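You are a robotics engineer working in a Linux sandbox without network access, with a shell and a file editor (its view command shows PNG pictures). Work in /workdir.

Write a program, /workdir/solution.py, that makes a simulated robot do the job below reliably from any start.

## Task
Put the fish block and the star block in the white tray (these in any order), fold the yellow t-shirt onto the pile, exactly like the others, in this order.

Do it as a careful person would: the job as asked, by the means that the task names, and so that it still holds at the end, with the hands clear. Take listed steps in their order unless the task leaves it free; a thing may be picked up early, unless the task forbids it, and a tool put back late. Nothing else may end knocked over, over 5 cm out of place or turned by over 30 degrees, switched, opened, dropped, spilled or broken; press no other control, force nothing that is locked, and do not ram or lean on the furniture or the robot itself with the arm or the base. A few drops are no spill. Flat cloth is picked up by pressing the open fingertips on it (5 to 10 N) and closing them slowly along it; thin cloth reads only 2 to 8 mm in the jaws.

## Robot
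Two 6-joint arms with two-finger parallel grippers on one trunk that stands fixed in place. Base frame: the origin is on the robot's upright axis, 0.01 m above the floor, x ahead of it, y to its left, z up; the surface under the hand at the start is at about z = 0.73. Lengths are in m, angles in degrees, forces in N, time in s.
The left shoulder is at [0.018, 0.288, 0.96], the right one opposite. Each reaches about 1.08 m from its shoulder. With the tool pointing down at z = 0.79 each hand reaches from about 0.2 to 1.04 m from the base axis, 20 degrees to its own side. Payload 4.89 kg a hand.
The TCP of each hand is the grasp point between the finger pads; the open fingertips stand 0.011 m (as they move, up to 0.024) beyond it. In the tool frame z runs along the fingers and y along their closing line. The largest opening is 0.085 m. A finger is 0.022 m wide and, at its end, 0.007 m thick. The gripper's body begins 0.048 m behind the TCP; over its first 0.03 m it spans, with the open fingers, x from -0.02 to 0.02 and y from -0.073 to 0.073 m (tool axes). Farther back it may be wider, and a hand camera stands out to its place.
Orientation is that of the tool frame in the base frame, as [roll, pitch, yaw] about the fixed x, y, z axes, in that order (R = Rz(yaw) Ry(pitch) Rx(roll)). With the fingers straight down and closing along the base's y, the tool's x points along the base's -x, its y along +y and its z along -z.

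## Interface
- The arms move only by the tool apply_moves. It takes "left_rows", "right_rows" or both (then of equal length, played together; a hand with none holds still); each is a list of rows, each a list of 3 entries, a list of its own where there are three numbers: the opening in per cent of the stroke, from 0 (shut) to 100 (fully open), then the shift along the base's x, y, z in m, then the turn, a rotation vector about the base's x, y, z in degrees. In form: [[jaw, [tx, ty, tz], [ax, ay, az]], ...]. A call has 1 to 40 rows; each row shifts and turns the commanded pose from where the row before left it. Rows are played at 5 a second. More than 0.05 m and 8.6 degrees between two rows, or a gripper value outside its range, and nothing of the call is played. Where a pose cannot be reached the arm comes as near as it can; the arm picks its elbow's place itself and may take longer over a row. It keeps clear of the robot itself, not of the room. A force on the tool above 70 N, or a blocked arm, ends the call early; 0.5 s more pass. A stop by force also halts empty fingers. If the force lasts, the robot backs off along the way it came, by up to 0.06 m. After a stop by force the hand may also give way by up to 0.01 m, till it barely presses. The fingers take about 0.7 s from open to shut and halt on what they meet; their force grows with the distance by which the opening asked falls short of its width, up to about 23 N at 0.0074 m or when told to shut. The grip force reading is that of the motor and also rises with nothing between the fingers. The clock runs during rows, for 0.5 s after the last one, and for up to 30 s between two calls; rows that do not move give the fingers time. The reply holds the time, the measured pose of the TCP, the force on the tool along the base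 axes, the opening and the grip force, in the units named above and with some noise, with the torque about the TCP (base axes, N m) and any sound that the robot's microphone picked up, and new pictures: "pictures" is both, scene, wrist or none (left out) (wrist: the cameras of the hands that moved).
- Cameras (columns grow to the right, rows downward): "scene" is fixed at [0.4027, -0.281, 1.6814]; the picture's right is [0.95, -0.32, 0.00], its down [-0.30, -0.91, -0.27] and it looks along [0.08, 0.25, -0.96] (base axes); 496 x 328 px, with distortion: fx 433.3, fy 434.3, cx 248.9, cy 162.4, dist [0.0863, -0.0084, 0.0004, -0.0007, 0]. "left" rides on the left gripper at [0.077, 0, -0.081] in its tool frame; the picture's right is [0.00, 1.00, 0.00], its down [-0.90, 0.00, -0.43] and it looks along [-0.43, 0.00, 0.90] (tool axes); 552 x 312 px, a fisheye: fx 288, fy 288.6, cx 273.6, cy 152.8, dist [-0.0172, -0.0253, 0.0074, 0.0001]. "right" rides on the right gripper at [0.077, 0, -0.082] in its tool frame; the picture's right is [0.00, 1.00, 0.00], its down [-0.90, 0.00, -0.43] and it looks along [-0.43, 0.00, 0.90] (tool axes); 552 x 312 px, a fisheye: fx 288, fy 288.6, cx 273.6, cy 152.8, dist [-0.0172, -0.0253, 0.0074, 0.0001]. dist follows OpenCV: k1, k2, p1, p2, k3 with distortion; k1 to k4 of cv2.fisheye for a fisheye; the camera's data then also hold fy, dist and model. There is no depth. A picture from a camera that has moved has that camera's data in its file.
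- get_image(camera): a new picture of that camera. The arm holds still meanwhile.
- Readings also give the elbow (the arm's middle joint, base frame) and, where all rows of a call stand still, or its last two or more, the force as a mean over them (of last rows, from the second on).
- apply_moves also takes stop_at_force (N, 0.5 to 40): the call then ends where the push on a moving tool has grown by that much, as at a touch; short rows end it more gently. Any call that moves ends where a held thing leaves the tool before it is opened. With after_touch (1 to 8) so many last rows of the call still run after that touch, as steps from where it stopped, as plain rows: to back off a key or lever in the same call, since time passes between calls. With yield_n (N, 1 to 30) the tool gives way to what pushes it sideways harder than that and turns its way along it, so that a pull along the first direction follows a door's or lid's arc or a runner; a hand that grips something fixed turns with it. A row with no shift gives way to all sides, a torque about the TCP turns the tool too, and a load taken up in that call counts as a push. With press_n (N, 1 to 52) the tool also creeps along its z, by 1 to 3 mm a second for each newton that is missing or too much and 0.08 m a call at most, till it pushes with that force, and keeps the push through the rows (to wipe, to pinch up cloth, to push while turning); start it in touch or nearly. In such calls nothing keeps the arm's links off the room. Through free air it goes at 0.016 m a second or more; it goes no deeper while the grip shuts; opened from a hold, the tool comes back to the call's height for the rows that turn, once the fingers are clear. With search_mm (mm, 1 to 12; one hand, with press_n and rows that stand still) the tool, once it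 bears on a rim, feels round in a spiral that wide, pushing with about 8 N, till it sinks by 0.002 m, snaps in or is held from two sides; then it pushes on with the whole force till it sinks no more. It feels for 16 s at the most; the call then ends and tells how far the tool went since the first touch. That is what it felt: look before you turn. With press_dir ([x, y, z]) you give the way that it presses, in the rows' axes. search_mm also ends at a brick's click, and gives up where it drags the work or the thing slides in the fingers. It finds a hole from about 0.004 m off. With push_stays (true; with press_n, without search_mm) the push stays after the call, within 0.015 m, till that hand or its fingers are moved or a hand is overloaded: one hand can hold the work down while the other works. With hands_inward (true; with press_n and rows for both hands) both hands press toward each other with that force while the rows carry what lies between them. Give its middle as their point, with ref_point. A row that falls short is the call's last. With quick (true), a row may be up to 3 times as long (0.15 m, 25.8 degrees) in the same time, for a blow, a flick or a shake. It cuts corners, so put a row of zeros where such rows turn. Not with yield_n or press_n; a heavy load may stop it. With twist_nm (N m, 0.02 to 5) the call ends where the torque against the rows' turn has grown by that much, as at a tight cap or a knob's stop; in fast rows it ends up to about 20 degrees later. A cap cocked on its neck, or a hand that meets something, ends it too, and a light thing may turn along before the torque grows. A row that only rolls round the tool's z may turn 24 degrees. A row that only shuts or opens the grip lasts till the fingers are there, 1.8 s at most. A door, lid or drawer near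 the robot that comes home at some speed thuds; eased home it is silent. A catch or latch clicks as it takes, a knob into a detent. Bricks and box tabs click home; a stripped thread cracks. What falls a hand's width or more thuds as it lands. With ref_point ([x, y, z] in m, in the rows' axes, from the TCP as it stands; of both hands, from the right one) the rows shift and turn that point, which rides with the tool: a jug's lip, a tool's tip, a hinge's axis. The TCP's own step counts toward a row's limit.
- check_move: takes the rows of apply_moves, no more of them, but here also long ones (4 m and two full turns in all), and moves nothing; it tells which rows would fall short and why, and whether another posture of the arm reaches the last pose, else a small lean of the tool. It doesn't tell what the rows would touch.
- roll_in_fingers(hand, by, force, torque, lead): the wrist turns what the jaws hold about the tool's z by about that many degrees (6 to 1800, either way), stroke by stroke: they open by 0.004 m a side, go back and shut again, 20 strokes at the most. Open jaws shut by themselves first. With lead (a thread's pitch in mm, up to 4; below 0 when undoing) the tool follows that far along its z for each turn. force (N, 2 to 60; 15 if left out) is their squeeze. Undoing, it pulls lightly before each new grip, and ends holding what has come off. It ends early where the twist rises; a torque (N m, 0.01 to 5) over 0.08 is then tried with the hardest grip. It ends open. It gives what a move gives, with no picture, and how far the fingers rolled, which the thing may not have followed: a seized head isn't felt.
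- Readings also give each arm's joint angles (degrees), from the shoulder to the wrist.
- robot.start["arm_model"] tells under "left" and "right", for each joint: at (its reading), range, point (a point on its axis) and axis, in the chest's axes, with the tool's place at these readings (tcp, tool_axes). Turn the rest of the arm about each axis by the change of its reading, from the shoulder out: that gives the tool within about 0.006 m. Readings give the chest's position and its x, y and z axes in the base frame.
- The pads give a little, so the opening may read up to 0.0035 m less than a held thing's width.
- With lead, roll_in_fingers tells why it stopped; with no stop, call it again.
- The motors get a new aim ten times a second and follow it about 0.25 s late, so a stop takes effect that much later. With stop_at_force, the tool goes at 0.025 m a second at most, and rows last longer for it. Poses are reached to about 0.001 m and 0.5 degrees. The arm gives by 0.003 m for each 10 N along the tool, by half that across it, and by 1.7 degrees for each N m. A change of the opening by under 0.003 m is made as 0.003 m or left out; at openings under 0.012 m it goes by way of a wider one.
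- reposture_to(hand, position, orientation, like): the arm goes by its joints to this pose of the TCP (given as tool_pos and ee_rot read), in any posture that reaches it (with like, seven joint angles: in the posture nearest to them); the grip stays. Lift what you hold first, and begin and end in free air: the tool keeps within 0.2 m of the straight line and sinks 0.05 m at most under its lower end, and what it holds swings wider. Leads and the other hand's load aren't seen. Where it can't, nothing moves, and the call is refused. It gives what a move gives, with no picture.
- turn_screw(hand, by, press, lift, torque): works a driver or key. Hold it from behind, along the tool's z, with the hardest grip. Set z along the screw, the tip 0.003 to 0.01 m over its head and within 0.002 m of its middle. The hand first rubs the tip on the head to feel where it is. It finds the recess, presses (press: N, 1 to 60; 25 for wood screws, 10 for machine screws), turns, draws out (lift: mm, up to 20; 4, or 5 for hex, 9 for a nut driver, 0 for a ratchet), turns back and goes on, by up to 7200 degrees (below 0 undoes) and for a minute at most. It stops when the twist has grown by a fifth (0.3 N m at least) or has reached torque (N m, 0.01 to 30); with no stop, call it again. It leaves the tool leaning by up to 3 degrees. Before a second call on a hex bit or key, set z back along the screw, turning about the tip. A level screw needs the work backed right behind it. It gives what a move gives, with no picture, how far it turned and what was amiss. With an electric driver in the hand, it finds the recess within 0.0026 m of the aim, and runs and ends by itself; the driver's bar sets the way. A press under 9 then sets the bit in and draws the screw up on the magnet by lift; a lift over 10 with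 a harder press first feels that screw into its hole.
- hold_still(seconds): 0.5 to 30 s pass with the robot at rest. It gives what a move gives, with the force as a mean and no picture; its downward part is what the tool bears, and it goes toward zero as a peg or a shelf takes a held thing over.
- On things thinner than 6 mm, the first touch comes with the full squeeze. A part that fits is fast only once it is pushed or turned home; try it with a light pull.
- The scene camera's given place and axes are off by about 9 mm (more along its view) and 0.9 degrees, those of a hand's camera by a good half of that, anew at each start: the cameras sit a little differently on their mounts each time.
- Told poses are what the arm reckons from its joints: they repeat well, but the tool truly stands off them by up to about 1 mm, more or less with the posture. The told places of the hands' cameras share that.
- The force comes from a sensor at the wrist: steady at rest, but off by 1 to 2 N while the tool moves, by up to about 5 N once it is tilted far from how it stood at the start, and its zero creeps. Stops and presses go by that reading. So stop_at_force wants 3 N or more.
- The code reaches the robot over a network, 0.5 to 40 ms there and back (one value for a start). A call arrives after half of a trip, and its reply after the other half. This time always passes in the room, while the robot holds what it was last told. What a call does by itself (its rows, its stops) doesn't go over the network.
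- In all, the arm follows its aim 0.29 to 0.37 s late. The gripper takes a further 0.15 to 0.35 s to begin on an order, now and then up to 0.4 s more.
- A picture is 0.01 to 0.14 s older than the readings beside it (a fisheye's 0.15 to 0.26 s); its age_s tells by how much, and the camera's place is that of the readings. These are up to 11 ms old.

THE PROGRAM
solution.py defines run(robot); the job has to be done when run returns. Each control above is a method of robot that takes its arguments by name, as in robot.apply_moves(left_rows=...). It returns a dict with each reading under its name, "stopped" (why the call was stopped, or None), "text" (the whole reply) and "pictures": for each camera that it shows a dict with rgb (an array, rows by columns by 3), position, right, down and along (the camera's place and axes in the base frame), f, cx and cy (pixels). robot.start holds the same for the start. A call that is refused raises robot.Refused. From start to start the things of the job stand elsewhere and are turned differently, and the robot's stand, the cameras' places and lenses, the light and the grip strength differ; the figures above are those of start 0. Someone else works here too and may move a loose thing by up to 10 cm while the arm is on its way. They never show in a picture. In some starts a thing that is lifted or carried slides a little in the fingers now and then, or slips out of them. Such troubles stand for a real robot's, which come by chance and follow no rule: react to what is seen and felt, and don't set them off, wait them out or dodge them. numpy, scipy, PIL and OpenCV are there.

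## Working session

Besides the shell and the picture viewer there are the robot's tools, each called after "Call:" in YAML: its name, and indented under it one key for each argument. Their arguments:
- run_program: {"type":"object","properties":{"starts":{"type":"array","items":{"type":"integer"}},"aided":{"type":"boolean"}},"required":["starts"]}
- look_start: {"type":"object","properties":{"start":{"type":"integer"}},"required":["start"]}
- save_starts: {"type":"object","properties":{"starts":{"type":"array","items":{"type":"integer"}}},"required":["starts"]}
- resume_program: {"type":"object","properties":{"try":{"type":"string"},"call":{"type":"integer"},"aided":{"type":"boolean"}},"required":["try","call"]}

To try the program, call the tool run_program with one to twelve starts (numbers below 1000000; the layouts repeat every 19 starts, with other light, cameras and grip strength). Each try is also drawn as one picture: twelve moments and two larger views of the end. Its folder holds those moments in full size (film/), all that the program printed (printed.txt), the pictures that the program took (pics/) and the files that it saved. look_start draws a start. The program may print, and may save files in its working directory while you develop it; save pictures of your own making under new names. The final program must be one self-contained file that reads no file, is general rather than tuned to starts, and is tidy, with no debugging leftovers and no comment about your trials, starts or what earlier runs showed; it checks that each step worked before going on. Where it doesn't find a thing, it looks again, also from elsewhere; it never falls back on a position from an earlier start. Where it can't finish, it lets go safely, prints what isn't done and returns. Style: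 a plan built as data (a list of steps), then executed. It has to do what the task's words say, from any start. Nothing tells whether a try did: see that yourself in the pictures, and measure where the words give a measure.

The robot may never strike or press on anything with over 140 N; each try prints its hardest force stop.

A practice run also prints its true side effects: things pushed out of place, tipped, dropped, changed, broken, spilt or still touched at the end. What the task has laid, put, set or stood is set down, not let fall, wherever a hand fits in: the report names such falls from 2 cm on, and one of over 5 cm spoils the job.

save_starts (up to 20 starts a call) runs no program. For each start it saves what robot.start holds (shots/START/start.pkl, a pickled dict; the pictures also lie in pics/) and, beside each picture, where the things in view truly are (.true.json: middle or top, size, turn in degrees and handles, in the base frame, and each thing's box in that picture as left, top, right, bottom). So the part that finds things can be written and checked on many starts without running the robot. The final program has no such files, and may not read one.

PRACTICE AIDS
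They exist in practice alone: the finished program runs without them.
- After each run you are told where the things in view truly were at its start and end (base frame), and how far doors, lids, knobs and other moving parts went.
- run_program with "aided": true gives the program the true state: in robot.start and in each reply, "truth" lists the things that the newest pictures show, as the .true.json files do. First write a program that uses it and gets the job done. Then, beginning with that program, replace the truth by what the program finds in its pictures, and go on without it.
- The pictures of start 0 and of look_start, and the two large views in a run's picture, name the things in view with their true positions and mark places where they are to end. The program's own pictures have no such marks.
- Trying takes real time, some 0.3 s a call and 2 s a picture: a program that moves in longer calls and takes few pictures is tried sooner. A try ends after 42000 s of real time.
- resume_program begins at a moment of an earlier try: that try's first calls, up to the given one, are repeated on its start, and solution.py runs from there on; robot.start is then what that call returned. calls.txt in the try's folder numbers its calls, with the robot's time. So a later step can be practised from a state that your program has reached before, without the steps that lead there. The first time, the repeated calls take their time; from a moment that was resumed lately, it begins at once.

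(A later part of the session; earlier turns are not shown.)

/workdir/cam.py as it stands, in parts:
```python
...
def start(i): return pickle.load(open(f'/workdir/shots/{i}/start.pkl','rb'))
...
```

View /workdir/view/z.png

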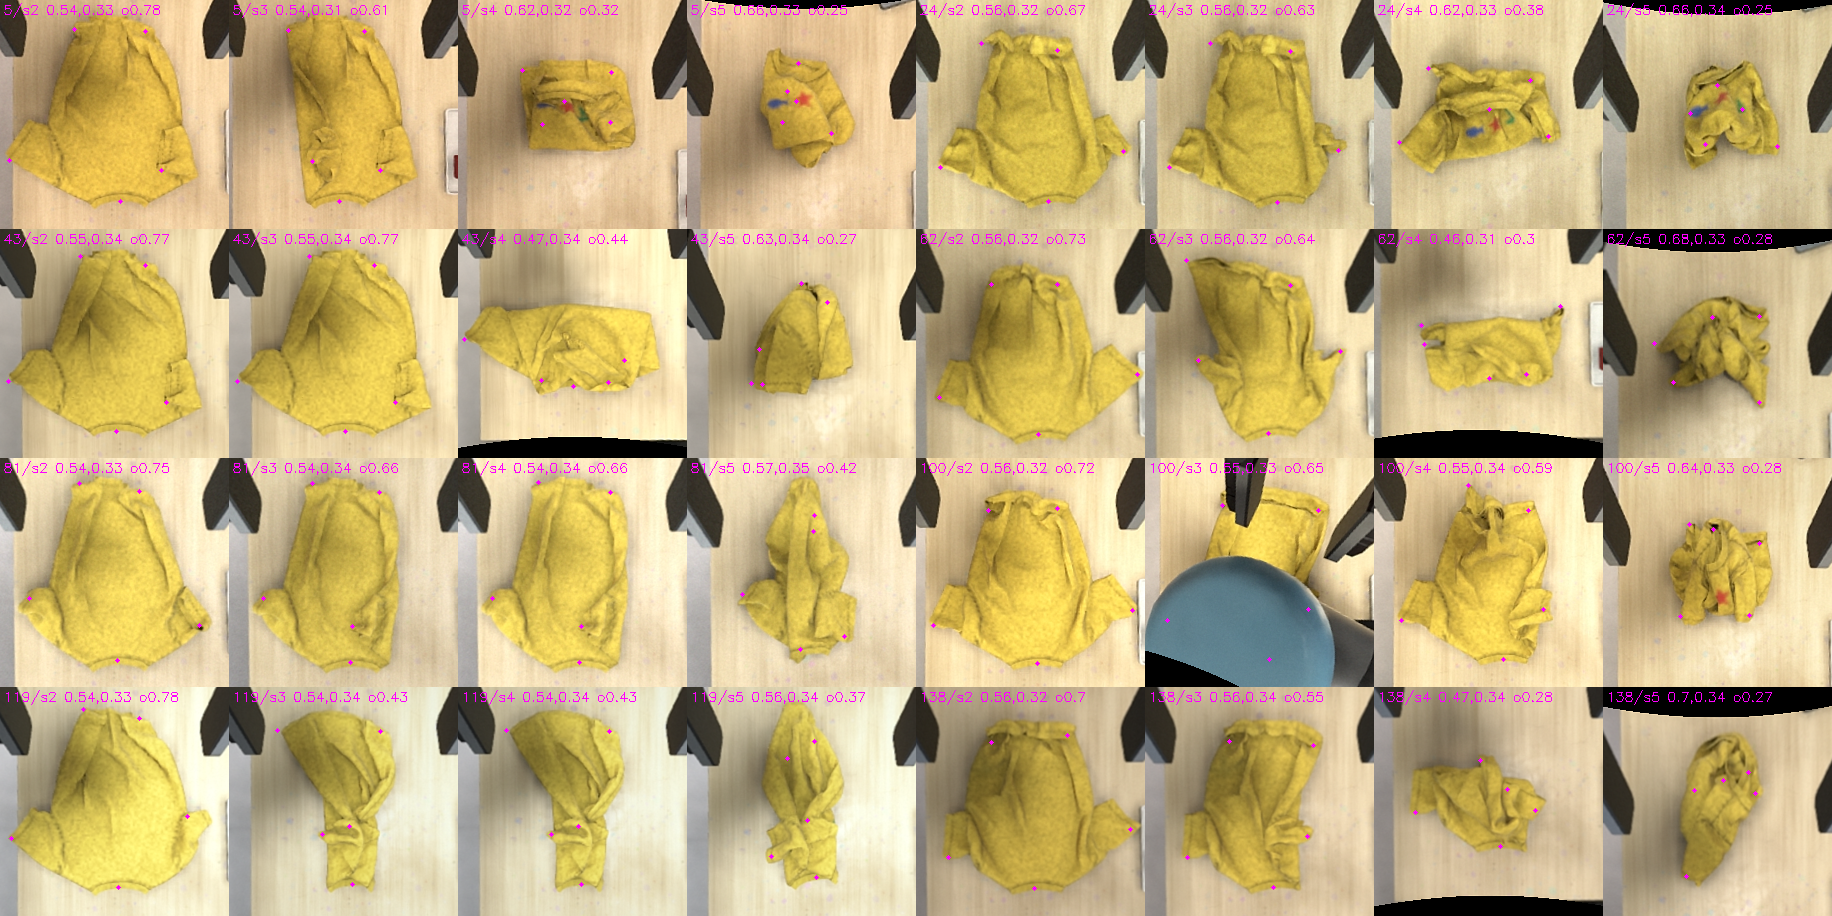

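```bash
cd /workdir && ls && cat base.py
```

```text
base.py
cam.py
e.py
maps.py
mo.py
mont.py
ov.py
pics
runs
shots
solution.py
start0
tr.py
tr2.py
view
import time, os, pickle
import numpy as np, cv2
from scipy.spatial.transform import Rotation as Rot
np.set_printoptions(precision=3,suppress=True,linewidth=200)
SIDES=('left','right')
AXIS={'left':np.array([.06,.42,.96]),'right':np.array([.06,-.42,.96])}
UP=np.array([0,0,1.])
def unit(v):
    v=np.asarray(v,float); return v/(np.linalg.norm(v)+1e-12)
def frame(z,x):
    z=unit(z); x=unit(np.asarray(x,float)-z*np.dot(x,z)); return np.column_stack([x,np.cross(z,x),z])
def heading(a): return np.array([np.cos(np.radians(a)),np.sin(np.radians(a)),0.])
def bearing(v): return np.degrees(np.arctan2(v[1],v[0]))
def turn(ax,a): return Rot.from_rotvec(unit(ax)*np.radians(a)).as_matrix()
def down(yaw=0,tilt=0,toward=None):
    R=frame(-UP,-heading(yaw))
    t=heading(yaw if toward is None else toward)
    return turn(np.cross(t,UP),tilt)@R
def tip_len(jaw): return .024-.013*(jaw/100)**2.2
def tcp(tip,R,jaw=0):
    """TCP for which the middle of the fingertips is over tip and their lowest edge at its height"""
    return np.asarray(tip,float)-R[:,2]*tip_len(jaw)+UP*(.009*abs(R[2,0])+(jaw*.000425+.005)*abs(R[2,1]))
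START=int(os.getcwd().split('start')[-1].split('_')[0]) if 'start' in os.getcwd() else 0
class Bot:
    def __init__(s,robot):
        s.r=robot; s.last=robot.start; s.p={}; s.R={}; s.sync(True); s.T={}; s.note(robot.start); s.verbose=True
        s.jaw={h:(100 if s.last[h+'_width']>.08 else 0 if s.last[h+'_width']<0.012 else s.last[h+'_width']/.00085) for h in SIDES}
    def note(s,r): s.T.update({t['name']:t for t in (r.get('truth',[]) or [])})
    def sync(s,force=False,hands=SIDES):
        for h in hands:
            p=np.array(s.last[h+'_tool_pos']); R=Rot.from_euler('xyz',s.last[h+'_ee_rot'],degrees=True).as_matrix()
            if force or np.linalg.norm(p-s.p[h])>.005: s.p[h]=p; s.R[h]=R
    def path(s,ways,v=.24,w=42,show=False,**kw):
        hands=[h for h in SIDES if any(h in x for x in ways)]
        rows={h:[] for h in hands}
        p,R,j=dict(s.p),dict(s.R),dict(s.jaw)
        for x in ways:
            n=x.get('n',1);d={}
            for h in hands:
                g=(tuple(x.get(h,()))+(None,)*3)[:3]
                gp=p[h] if g[0] is None else np.asarray(g[0],float); gR=R[h] if g[1] is None else g[1]; gj=j[h] if g[2] is None else g[2]
                dr=Rot.from_matrix(gR@R[h].T).as_rotvec(degrees=True)
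                d[h]=(gp-p[h],dr,j[h],gj)
                n=max(n,int(np.ceil(np.linalg.norm(gp-p[h])*5/x.get('v',v))),int(np.ceil(np.linalg.norm(dr)*5/w)))
                p[h],R[h],j[h]=gp,gR,gj
            for h in hands:
                dp,dr,a,b=d[h]
                rows[h]+=[[float(a+(b-a)*(k+1)/n),(dp/n).tolist(),(dr/n).tolist()] for k in range(n)]
        N=len(rows[hands[0]]); pics=kw.pop('pictures',None)
        if v>.25 or w>43: kw['quick']=True
        t0=time.time(); ts=s.last['t']
        for k in range(0,N,40):
            a={h+'_rows':rows[h][k:k+40] for h in hands}
            if pics and k+40>=N: a['pictures']=pics
            s.last=s.r.apply_moves(**a,**kw); s.note(s.last)
            for h in hands: s.jaw[h]=a[h+'_rows'][-1][0]
            odd=[l for l in s.last['text'].split('\n') if not l.startswith(('t:','left_','right_','chest','left joints','right joints','pictures'))]
            if odd and not s.last['stopped']: s.log('ODD',odd,[k for k in s.last if not k.startswith(('left_','right_','chest'))])
            if s.last['stopped']: s.log('STOP',s.last['stopped'][:150]); break
        s.p,s.R=p,R
        s.log(f"t={s.last['t']:.1f} (sim {s.last['t']-ts:.1f} real {time.time()-t0:.0f})",*[f"{h[0]} {s.last[h+'_tool_pos']} err {np.linalg.norm(s.last[h+'_tool_pos']-p[h])*1000:.0f} F {s.last[h+'_contact_force']} w {s.last[h+'_width']}" for h in hands])
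        s.sync(bool(s.last['stopped']) or 'press_n' in kw,hands)
        if show: s.log(s.last['text'])
        return s.last
    def log(s,*a):
        with open('log.txt','a') as f: print(*a,file=f)
    def go(s,h,p=None,R=None,jaw=None,n=1,**kw): return s.path([{h:(p,R,jaw),'n':n}],**kw)
    def shirt(s):
        t=s.T.get('yellow t-shirt')
        if t: s.log('  shirt',t.get('own_corners'),'neck',t.get('neck'),'open',t.get('lies_open'),'top',t.get('top_z'))
    def look(s,c,name=None):
        r=s.r.get_image(camera=c); s.note(r); s.shirt()
        if name: pickle.dump((r['pictures'][c],dict(s.T)),open(name+'.pkl','wb'))
        return r['pictures'][c]
    def eye(s,eye,at,yaw):
        R=frame(np.asarray(at)-eye,-heading(yaw))@turn([0,1,0],25.5)
        return np.asarray(eye)-R@[.077,0,-.081],R
    def top(s,h,c,name,H=.45):
        yaw=bearing(c-AXIS[h]); p,R=s.eye(c+UP*H-.03*heading(yaw),c+.03*heading(yaw),yaw)
        s.path([{h:(p,R,100)},{h:()}],v=.5,w=90)
        return s.look(h,name)
    def close(s,hands,n=5,f=7):
        s.path([{**{h:() for h in hands},'n':2},{**{h:(s.p[h]+s.R[h][:,0]*.0002*n,None,0) for h in hands},'n':n},{**{h:() for h in hands},'n':1}],press_n=f)
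    def pinch(s,g,jaw=45,n=1,f=7,gap=.004,up=.06):
        s.path([{h:(tcp(p,R,jaw)+UP*up,R,jaw) for h,(p,R) in g.items()},{**{h:(tcp(p,R,jaw)+UP*gap,) for h,(p,R) in g.items()},'v':.12}],v=.4,w=80)
        s.close(list(g),n,f)
    def blocks(b,h):
        tr=b.T['white tray']; u=-heading(tr['yaw']); v=np.cross(UP,u); c=np.array(tr['top'])
        for n,g in(('fish block',c+.043*u),('star block',c-.03*u+.035*v))*3:
            t=b.T[n]; p=np.array(t['centre'])+UP*.011; y=(t['yaw']+45)%90-45; y2=(tr['yaw']+45)%90-45
            if np.linalg.norm((p-g)[:2])<.03: continue
            if n[0]=='s': y-=90;y2-=90
            b.path([{h:(p+UP*.1,down(y),80)},{h:(p,)},{h:(None,None,0)}])
            b.path([{h:(p+UP*.02,)},{h:(g+UP*.041,down(y2))},{h:(g+UP*.026,)},{h:(),'n':2},{h:(None,None,70)},{h:(g+UP*.1,)},{h:(g+[-.05,.1,.25],down(0))}],pictures='wrist')
    def drop(b,hands,up=.08,jaw=35):
        b.path([{h:(None,None,jaw) for h in hands},{h:(b.p[h]+UP*up,) for h in hands}])
    def own(b,z):
        t=b.T['yellow t-shirt']; oc=np.array(t['own_corners']+[t['neck']]); oc[:,2]=z; return oc
def arm(h,p,R):
    s=-1 if h=='left' else 1
    W=p-.242*R[:,2]; d=W-AXIS[h]; r=np.hypot(d[0],d[1])
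    phi=bearing(d)-s*np.degrees(np.arcsin(min(1,.134/r))); e=heading(phi); n=np.cross(UP,e)
    a5=unit(np.cross(R[:,2],n)); J=d-.1*a5
    return np.hypot(J@e,J[2])
def reach(h,tip,yaw=None,lean=0,leanto=0,D=.80):
    """orientation: yaw, body leaning toward 'leanto', plus least outward tilt that reaches"""
    tip=np.asarray(tip,float); a=bearing(tip-AXIS[h]); R0=down(a if yaw is None else yaw,-lean,leanto)
    for t in range(0,60,2):
        R=turn(np.cross(heading(a),UP),t)@R0
        if arm(h,tcp(tip,R),R)<D: break
    return R
def at(h,tip,*a,**k):
    R=reach(h,tip,*a,**k); return tcp(tip,R),R
```

```bash
cd /workdir && cat e.py && cat cam.py && cat mo.py ov.py maps.py && ls runs | tail -50
```

```text
def run(robot):
    b=Bot(robot); K=START//19; z=b.T['fish block']['foot_top_z'][0]; b.log('K',K,z)
    b.blocks('left'); b.log('BLOCKS DONE')
    oc=b.own(z); y0=.335
    def both(x,h,W=.425,y=y0,yl=-30,yr=50,lean=0,**k): return {'left':at('left',[x,y+W/2,z+h],yl,lean,90),'right':at('right',[x,y-W/2,z+h],yr,lean,-90),**k}
    def top(name,x=.52):
        c=np.array([x,y0,z]); p,R=b.eye(c+[-.03,0,.48],c+[.03,0,0],0)
        b.path([{'right':([.42,-.05,.92],down(40)),'left':(p,R,100)},{'left':()}],v=.6,w=90); b.look('left',name)
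    A=oc[3]+[.005,-.003,0]; B=oc[2]+[.006,.002,0]
    RA=down(-90,15,-150); RB=down(0,15,45)
    b.path([{'left':([.62,.15,1.0],RA,45),'right':(B+[0,-.1,.25],RB,45)},{'left':(A+[0,0,.2],RA,45),'right':(B+[0,0,.2],RB,45)}])
    b.pinch({'left':(A,RA),'right':(B,RB)},up=.12)
    lift=[{'left':(A+[0.02,.02,.25],),'right':(B+[-.02,-.02,.25],)},{'left':([.55,.05,1.14],down(-30)),'right':([.45,-.3,1.14],down(50))}]
    if K%2: b.path(lift+[both(.42,.36),both(.42,.29),both(.58,.11),both(.64,.015)])
    else: b.path(lift+[both(.72,.36),both(.72,.29),both(.62,.17),both(.62,.015)])
    b.drop(SIDES); top('s1',.58)
    oc=b.own(z); dx=.012 if K%2 else -.012
    g={'left':oc[0]+[dx,-.012,0],'right':oc[1]+[dx,.012,0]}; kw=dict(yl=-70,yr=70)
    b.pinch({h:(p,reach(h,p,kw['y'+h[0]])) for h,p in g.items()}); W=.26
    ways=[both(.47,.2,W,**kw),both(.35,.39,W,**kw),both(.37,.33,W,**kw),both(.53,.12,W,**kw),both(.70,.012,W,**kw)]
    if K%4<2:
        b.path(ways+[both(.70,.045,.21,lean=5,v=.1,**kw),both(.70,.04,.15,lean=12,v=.1,**kw),both(.70,.008,.10,lean=17,v=.1,**kw)]); b.drop(SIDES)
    else:
        b.path(ways)
        for h,s in(('right',-1),('left',1)):
            b.path([{h:at(h,[.70,y0+s*y,z+hh],-70*s,l,90*s),'v':.12} for y,hh,l in((.105,.045,-3),(.075,.04,-6),(.045,.008,-9 if s<0 else -35))])
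            b.path([{h:(None,None,35)},{h:(b.p[h]+UP*.05,)},{h:at(h,[.6,y0+s*.2,z+.1],-70*s)}])
    top('s2')
    oc=b.own(z); N=oc[4]; H=(oc[0]+oc[1])/2; d=unit(H-N); l=np.cross(UP,d); L=np.linalg.norm(H-N); b.log('L',L)
    def P(a,y,h=0): return N+a*d+y*l+h*UP
    a,w={0:(.10,.165),1:(.10,.15),2:(.13,.165),3:(.13,.15),4:(.07,.155),5:(.07,.145),6:(.10,.165),7:(.10,.15)}[K]
    for h,s in(('right',-1),('left',1)):
        ln=25 if K<6 else 0
        b.pinch({h:(P(a,s*w),reach(h,P(a,s*w),-90*s,ln,90*s))}); r=w-.085
        b.path([{h:at(h,P(a,s*(.085+r*np.cos(t)),.006+.85*r*np.sin(t)),-90*s,ln*np.cos(t),90*s),'v':.15} for t in np.radians([45,90,135,180])]+[{h:()},{h:(None,None,35)}])
        b.path([{h:(b.p[h]+UP*.05,)},{h:at(h,P(a,s*.25,.12),-70*s)}])
    top('s3')
    # half fold
    a0,a1=(.02,L-.02) if K in(0,1,4,6) else (L-.012,.012)
    arc=[((a0+a1)/2+(a0-a1)/2*np.cos(t),.01+.7*abs(a0-a1)/2*np.sin(t)) for t in np.radians([30,60,90,120,150,180])]
    if K<4:
        e=.015 if K<2 else 0
        two=lambda a,hh:{h:at(h,P(a,s*.065,hh),-70*s,12,90*s) for h,s in(('left',1),('right',-1))}
        b.path([two(a0,.12)],v=.5,w=80)
        b.pinch({h:(P(a0+e,s*.065),two(a0+e,0)[h][1]) for h,s in(('left',1),('right',-1))})
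        b.path([two(a-e*(a-a0)/(a1-a0),hh) for a,hh in arc],v=.2); b.drop(SIDES)
    else:
        h='left'; sg=np.sign(a1-a0)
        b.pinch({h:(P(a0,0),down(0,20*sg))})
        b.path([{h:at(h,P(a,0,hh),0,20*sg*(2*(a-a0)/(a1-a0)-1),0)} for a,hh in arc],v=.2 if K<6 else .6,w=42 if K<6 else 120); b.drop([h])
    top('s4')
    # one-hand carry
    h='left'; p=P(a1,0); b.pinch({h:(p,down(0))})
    b.path([{h:at(h,P(L/2+(a1-L/2)*.6,0,.13),0)},{h:at(h,P(L/2,0,.26),0)},{'right':b.eye(P(L/2-.12,-.25,.22),P(L/2,0,.14),60)}]); b.look('right'); b.look('scene')
    b.path([{h:at(h,P(L/2,0,.18),0)},{h:at(h,P(L/2+.09,0,.11),0,10)},{h:at(h,P(L/2+.2,0,.008),0,0 if a1>a0 else 30)}],v=.15); b.drop([h])
    top('s5')
import numpy as np, cv2, pickle, json, glob
def project(pic,P):
    d=np.asarray(P,float)-np.asarray(pic['position'])
    x,y,z=d@np.asarray(pic['right']),d@np.asarray(pic['down']),d@np.asarray(pic['along'])
    k=pic['dist']
    if pic['model']=='fisheye':
        r=np.hypot(x,y)+1e-9; th=np.arctan2(r,z); t2=th*th
        s=th*(1+t2*(k[0]+t2*(k[1]+t2*(k[2]+t2*k[3]))))/r
        u,v=x*s,y*s; ok=th<1.15
    else:
        ok=z>0.05; z=np.where(ok,z,1); a,b=x/z,y/z; r2=a*a+b*b; ok=ok&(r2<1.5)
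        g=1+r2*(k[0]+r2*(k[1]+r2*k[4]))
        u=a*g+2*k[2]*a*b+k[3]*(r2+2*a*a); v=b*g+k[2]*(r2+2*b*b)+2*k[3]*a*b
    u=u*pic['f']+pic['cx']; v=v*pic['fy']+pic['cy']
    h,w=pic['rgb'].shape[:2]
    return u,v,ok&(u>=0)&(v>=0)&(u<=w-1)&(v<=h-1)
def ortho(pic,z,x0,x1,y0,y1,res):
    xs=np.arange(x1,x0,-res); ys=np.arange(y1,y0,-res)
    X,Y=np.meshgrid(xs,ys,indexing='ij')
    u,v,ok=project(pic,np.stack([X,Y,np.full_like(X,z)],-1))
    im=cv2.remap(pic['rgb'],u.astype('f4'),v.astype('f4'),cv2.INTER_CUBIC)
    im[~ok]=0
    return im,ok
def start(i): return pickle.load(open(f'/workdir/shots/{i}/start.pkl','rb'))
def truth(i):
    th={}
    for f in glob.glob(f'/workdir/shots/{i}/pics/*.true.json'):
        for t in json.load(open(f))['things']: th[t['name']]=t
    return th
def loadpic(p):
    d=json.load(open(p[:-4]+'.json')); d['rgb']=cv2.imread(p)[...,::-1].copy()
    for k in('position','right','down','along','dist'): d[k]=np.array(d[k])
    return d
def survey(i): return pickle.load(open(f'/workdir/runs/00{6 if i<10 else 7}_start{i}/survey.pkl','rb'))
import sys,cv2,numpy as np,glob
# mo.py cols scale files...
cols=int(sys.argv[1]); sc=float(sys.argv[2]); fs=sys.argv[3:]
ims=[cv2.resize(cv2.imread(f),None,fx=sc,fy=sc,interpolation=cv2.INTER_CUBIC if sc>1 else cv2.INTER_AREA) for f in fs]
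H=max(i.shape[0] for i in ims);W=max(i.shape[1] for i in ims)
o=np.zeros((H*((len(ims)+cols-1)//cols),W*cols,3),np.uint8)
for k,(i,f) in enumerate(zip(ims,fs)):
    cv2.putText(i,f.split('/')[-1][:-4],(3,14),0,.45,(255,0,255),1)
    o[k//cols*H:k//cols*H+i.shape[0],k%cols*W:k%cols*W+i.shape[1]]=i
cv2.imwrite('/workdir/view/z.png',o)
# ov.py cols halfsize res files(.pkl)  -> top-down views round the shirt
import sys; from cam import *
cols=int(sys.argv[1]); S=float(sys.argv[2]); res=float(sys.argv[3]); out=[]
for f in sys.argv[4:]:
    pic,T=pickle.load(open(f,'rb')); t=T['yellow t-shirt']; c=np.round(t['centre'],2); z=min(p[2] for p in t['corners'])
    im,_=ortho(pic,z,c[0]-S,c[0]+S,c[1]-S,c[1]+S,res); n=int(2*S/res)-1; im=np.ascontiguousarray(im[:n,:n])
    for k,p in enumerate(t.get('own_corners',[])+([t['neck']] if 'neck' in t else [])):
        cv2.circle(im,(int((c[1]+S-p[1])/res),int((c[0]+S-p[0])/res)),2,(255,0,255),-1)
    cv2.putText(im,f.split('start')[-1][:-4]+f" {c[0]},{c[1]} o{t.get('lies_open')}",(3,14),0,.45,(255,0,255),1); out.append(im)
while len(out)%cols: out.append(0*im)
cv2.imwrite('/workdir/view/z.png',np.vstack([np.hstack(out[k:k+cols]) for k in range(0,len(out),cols)])[...,::-1])
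from cam import *
out=[];res=0.004
for i in range(19):
    s,t=survey(i);z=t['fish block']['foot_top_z'][0]
    fam=t['white tray']['yaw']
    c='hl' if -150<fam<0 or i in(5,2,6) else 'hr'
    acc,ok=ortho(s[c],z,0.15,1.45,-1.0,0.9,res)
    o,_=ortho(s['hl' if c=='hr' else 'hr'],z,0.15,1.45,-1.0,0.9,res)
    acc=np.ascontiguousarray(np.where((acc.astype(int).sum(-1)<170)[...,None],o,acc))
    for y in(.42,-.42):
        for r,col in((.92,(255,0,0)),(1.07,(0,0,255))):
            cv2.circle(acc,(int((0.9-y)/res),int((1.45-.06)/res)),int(r/res),col,1)
    acc=np.ascontiguousarray(acc[:,:380] if c=='hl' and i!=6 else acc[:,-380:])
    cv2.putText(acc,str(i),(5,20),0,.7,(255,0,255),2)
    out.append(acc)
out.append(0*acc)
cv2.imwrite('view/z.png',np.vstack([np.hstack(out[k*5:k*5+5]) for k in range(4)])[...,::-1])
007_start13
007_start14
007_start15
007_start16
007_start17
007_start18
008_start100
008_start119
008_start138
008_start157
008_start176
008_start195
008_start214
008_start24
008_start43
008_start5
008_start62
008_start81
009_start100
009_start138
009_start157
009_start176
009_start195
009_start214
009_start62
009_start81
010_start100
010_start119
010_start157
010_start176
010_start214
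010_start62
011_start100
011_start119
011_start138
011_start157
011_start176
011_start24
011_start43
011_start5
011_start62
011_start81
012_start100
012_start119
012_start138
012_start24
012_start43
012_start5
012_start62
012_start81
```

```bash
cd /workdir && python3 ov.py 4 .27 .0014 runs/011_start81/*.pkl runs/011_start100/*.pkl; ls runs/011_start81 runs/012_start5; cp view/z.png view/a.png; python3 maps.py; cp view/z.png view/b.png; python3 ov.py 5 .27 .0018 runs/012_start5/s?.pkl runs/012_start81/s?.pkl runs/012_start43/s?.pkl
```

```text
runs/011_start81:
calls.txt
film
film.png
log.txt
pics
printed.txt
s1.pkl
s2.pkl
solution.py

runs/012_start5:
calls.txt
film
film.png
log.txt
pics
printed.txt
s1.pkl
s2.pkl
s3.pkl
s4.pkl
s5.pkl
solution.py
```

View /workdir/view/a.png

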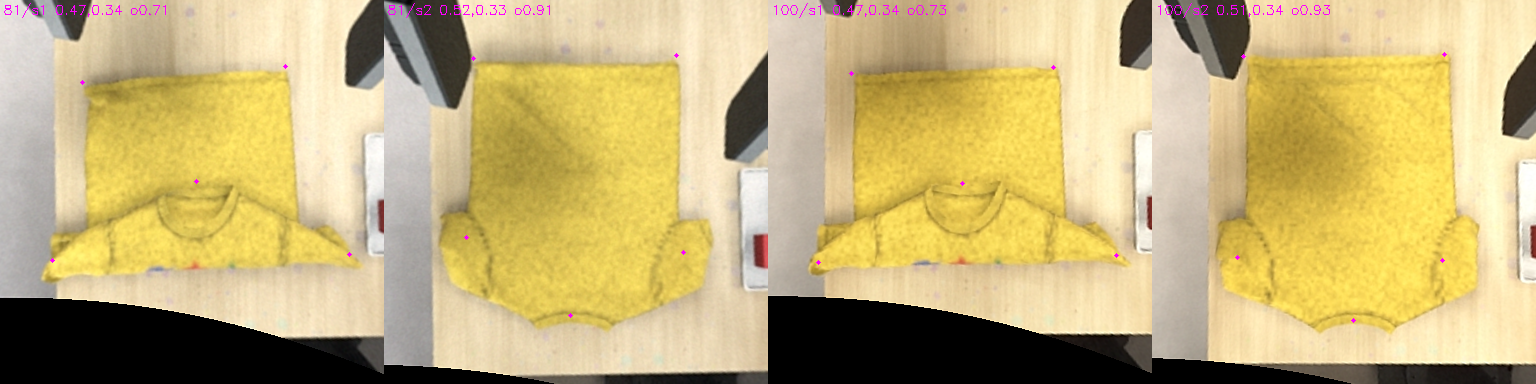

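View /workdir/view/b.png

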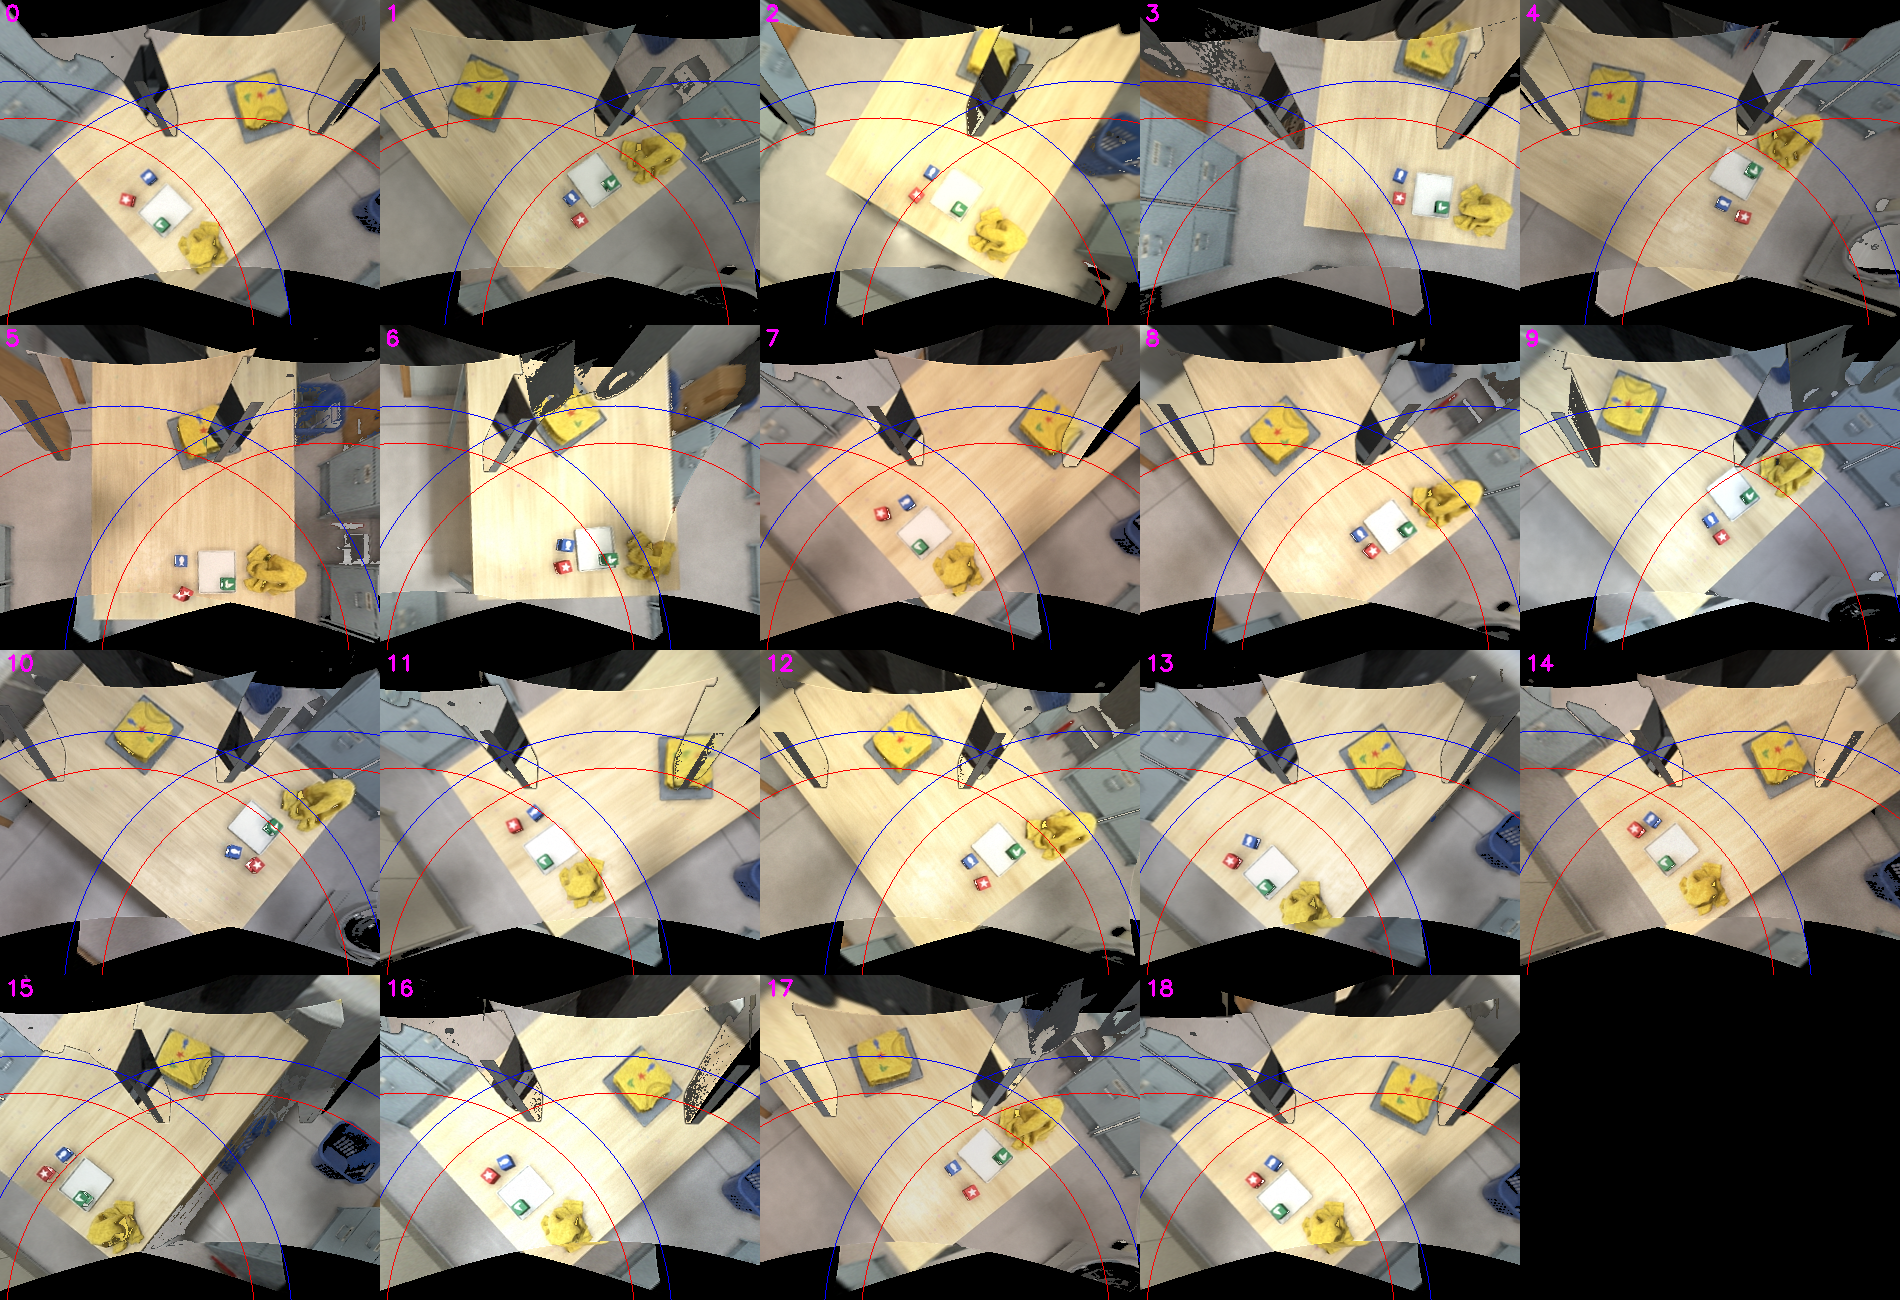

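View /workdir/view/z.png

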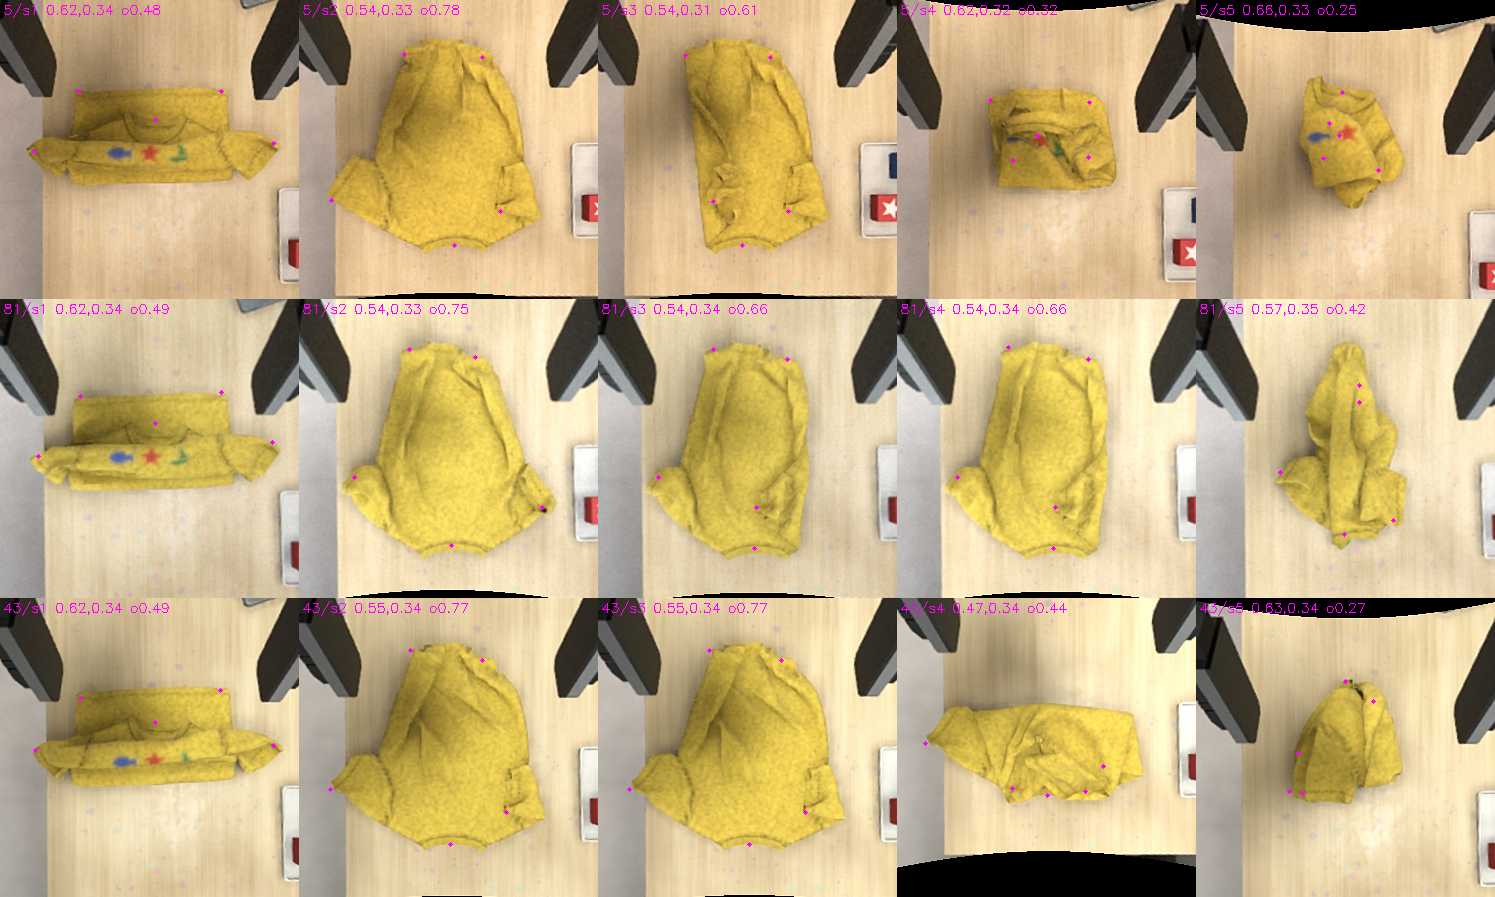

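```bash
cd /workdir
python3 -c "
from cam import *
s=start(0)
import pprint; pprint.pprint(s['arm_model'],width=200,compact=True)
print(list(s.keys()))
"; grep -h -A0 ODD runs/012_start*/log.txt | cut -c1-330 | head -5; ls runs/012_start5/film
```

```text
{'left': {'at': [17.64, 9.18, 0.0, 91.42, 100.63, 89.98, 17.69],
          'axis': [[0.0, 0.0, -1.0], [0.303, 0.953, 0.0], [0.0, 0.0, 0.0], [0.303, 0.953, 0.0], [-0.303, -0.953, 0.0], [0.953, -0.303, 0.0006], [-0.0005, 0.0005, 1.0]],
          'point': [[0.06, 0.42, 0.0], [0.0182, 0.2885, 0.0], [0.0182, 0.2885, 0.0], [0.1225, 0.3928, 0.4196], [0.4897, 0.276, 0.3475], [0.4512, 0.155, 0.3475], [0.5466, 0.1246, 0.2475]],
          'range': [[-170.0, 170.0], [-95.0, 112.0], [0.0, 0.0], [2.0, 164.0], [-66.0, 273.0], [-170.0, 170.0], [-175.0, 175.0]],
          'slides': [False, False, False, False, False, False, False],
          'tcp': [0.5466, 0.1246, 0.1055],
          'tool_axes': [[-1.0, -0.001, -0.0005], [-0.001, 1.0, -0.0005], [0.0005, -0.0005, -1.0]]},
 'right': {'at': [-14.01, 3.05, 0.0, 108.4, 111.46, 90.04, -14.06],
           'axis': [[0.0, 0.0, 1.0], [0.2421, 0.9702, 0.0], [0.0, 0.0, 0.0], [0.2421, 0.9702, 0.0], [-0.2421, -0.9702, 0.0], [-0.9702, 0.2421, -0.0001], [-0.0001, -0.0007, -1.0]],
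           'point': [[0.06, -0.42, 0.0], [0.0934, -0.2861, 0.0], [0.0934, -0.2861, 0.0], [0.0836, -0.4187, 0.4244], [0.4376, -0.507, 0.281], [0.4684, -0.3838, 0.281], [0.5654, -0.4081, 0.181]],
           'range': [[-170.0, 170.0], [-95.0, 112.0], [0.0, 0.0], [2.0, 164.0], [-66.0, 273.0], [-170.0, 170.0], [-175.0, 175.0]],
           'slides': [False, False, False, False, False, False, False],
           'tcp': [0.5654, -0.4082, 0.039],
           'tool_axes': [[-1.0, -0.0008, 0.0001], [-0.0008, 1.0, -0.0007], [-0.0001, -0.0007, -1.0]]}}
['stopped', 'text', 't', 'left_tool_pos', 'left_ee_rot', 'left_contact_force', 'left_moment', 'left_width', 'left_finger_force', 'left_joint angles', 'left_elbow', 'right_tool_pos', 'right_ee_rot', 'right_contact_force', 'right_moment', 'right_width', 'right_finger_force', 'right_joint angles', 'right_elbow', 'chest position', 'chest axes', 'pictures', 'arm_model']
ODD ['right hand out of reach, approached as far as the arm can: row 2 (row 2: the arm would meet the other arm; short by 0.003 m and 0.0 degrees)'] ['stopped', 'text', 't', 'right hand out of reach, approached as far as the arm can', "right joints allow a turn about the tool's z of", 'truth', 'pictures']
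--
ODD ['left hand out of reach, approached as far as the arm can: row 1 (row 1: the arm would meet the other arm; short by 0.049 m and 14.0 degrees)'] ['stopped', 'text', 't', 'left hand out of reach, approached as far as the arm can', "left joints allow a turn about the tool's z of", 'truth', 'pictures']
--
ODD ['left hand out of reach, approached as far as the arm can: row 5 (row 5: the arm would meet the other arm; short by 0.025 m and 7.0 degrees)'] ['stopped', 'text', 't', 'left hand out of reach, approached as far as the arm can', "left joints allow a turn about the tool's z of", 'truth', 'pictures']
00_0s.png
01_15s.png
02_20s.png
03_37s.png
04_53s.png
05_59s.png
06_74s.png
07_80s.png
08_93s.png
09_106s.png
10_109s.png
11_117s.png
```

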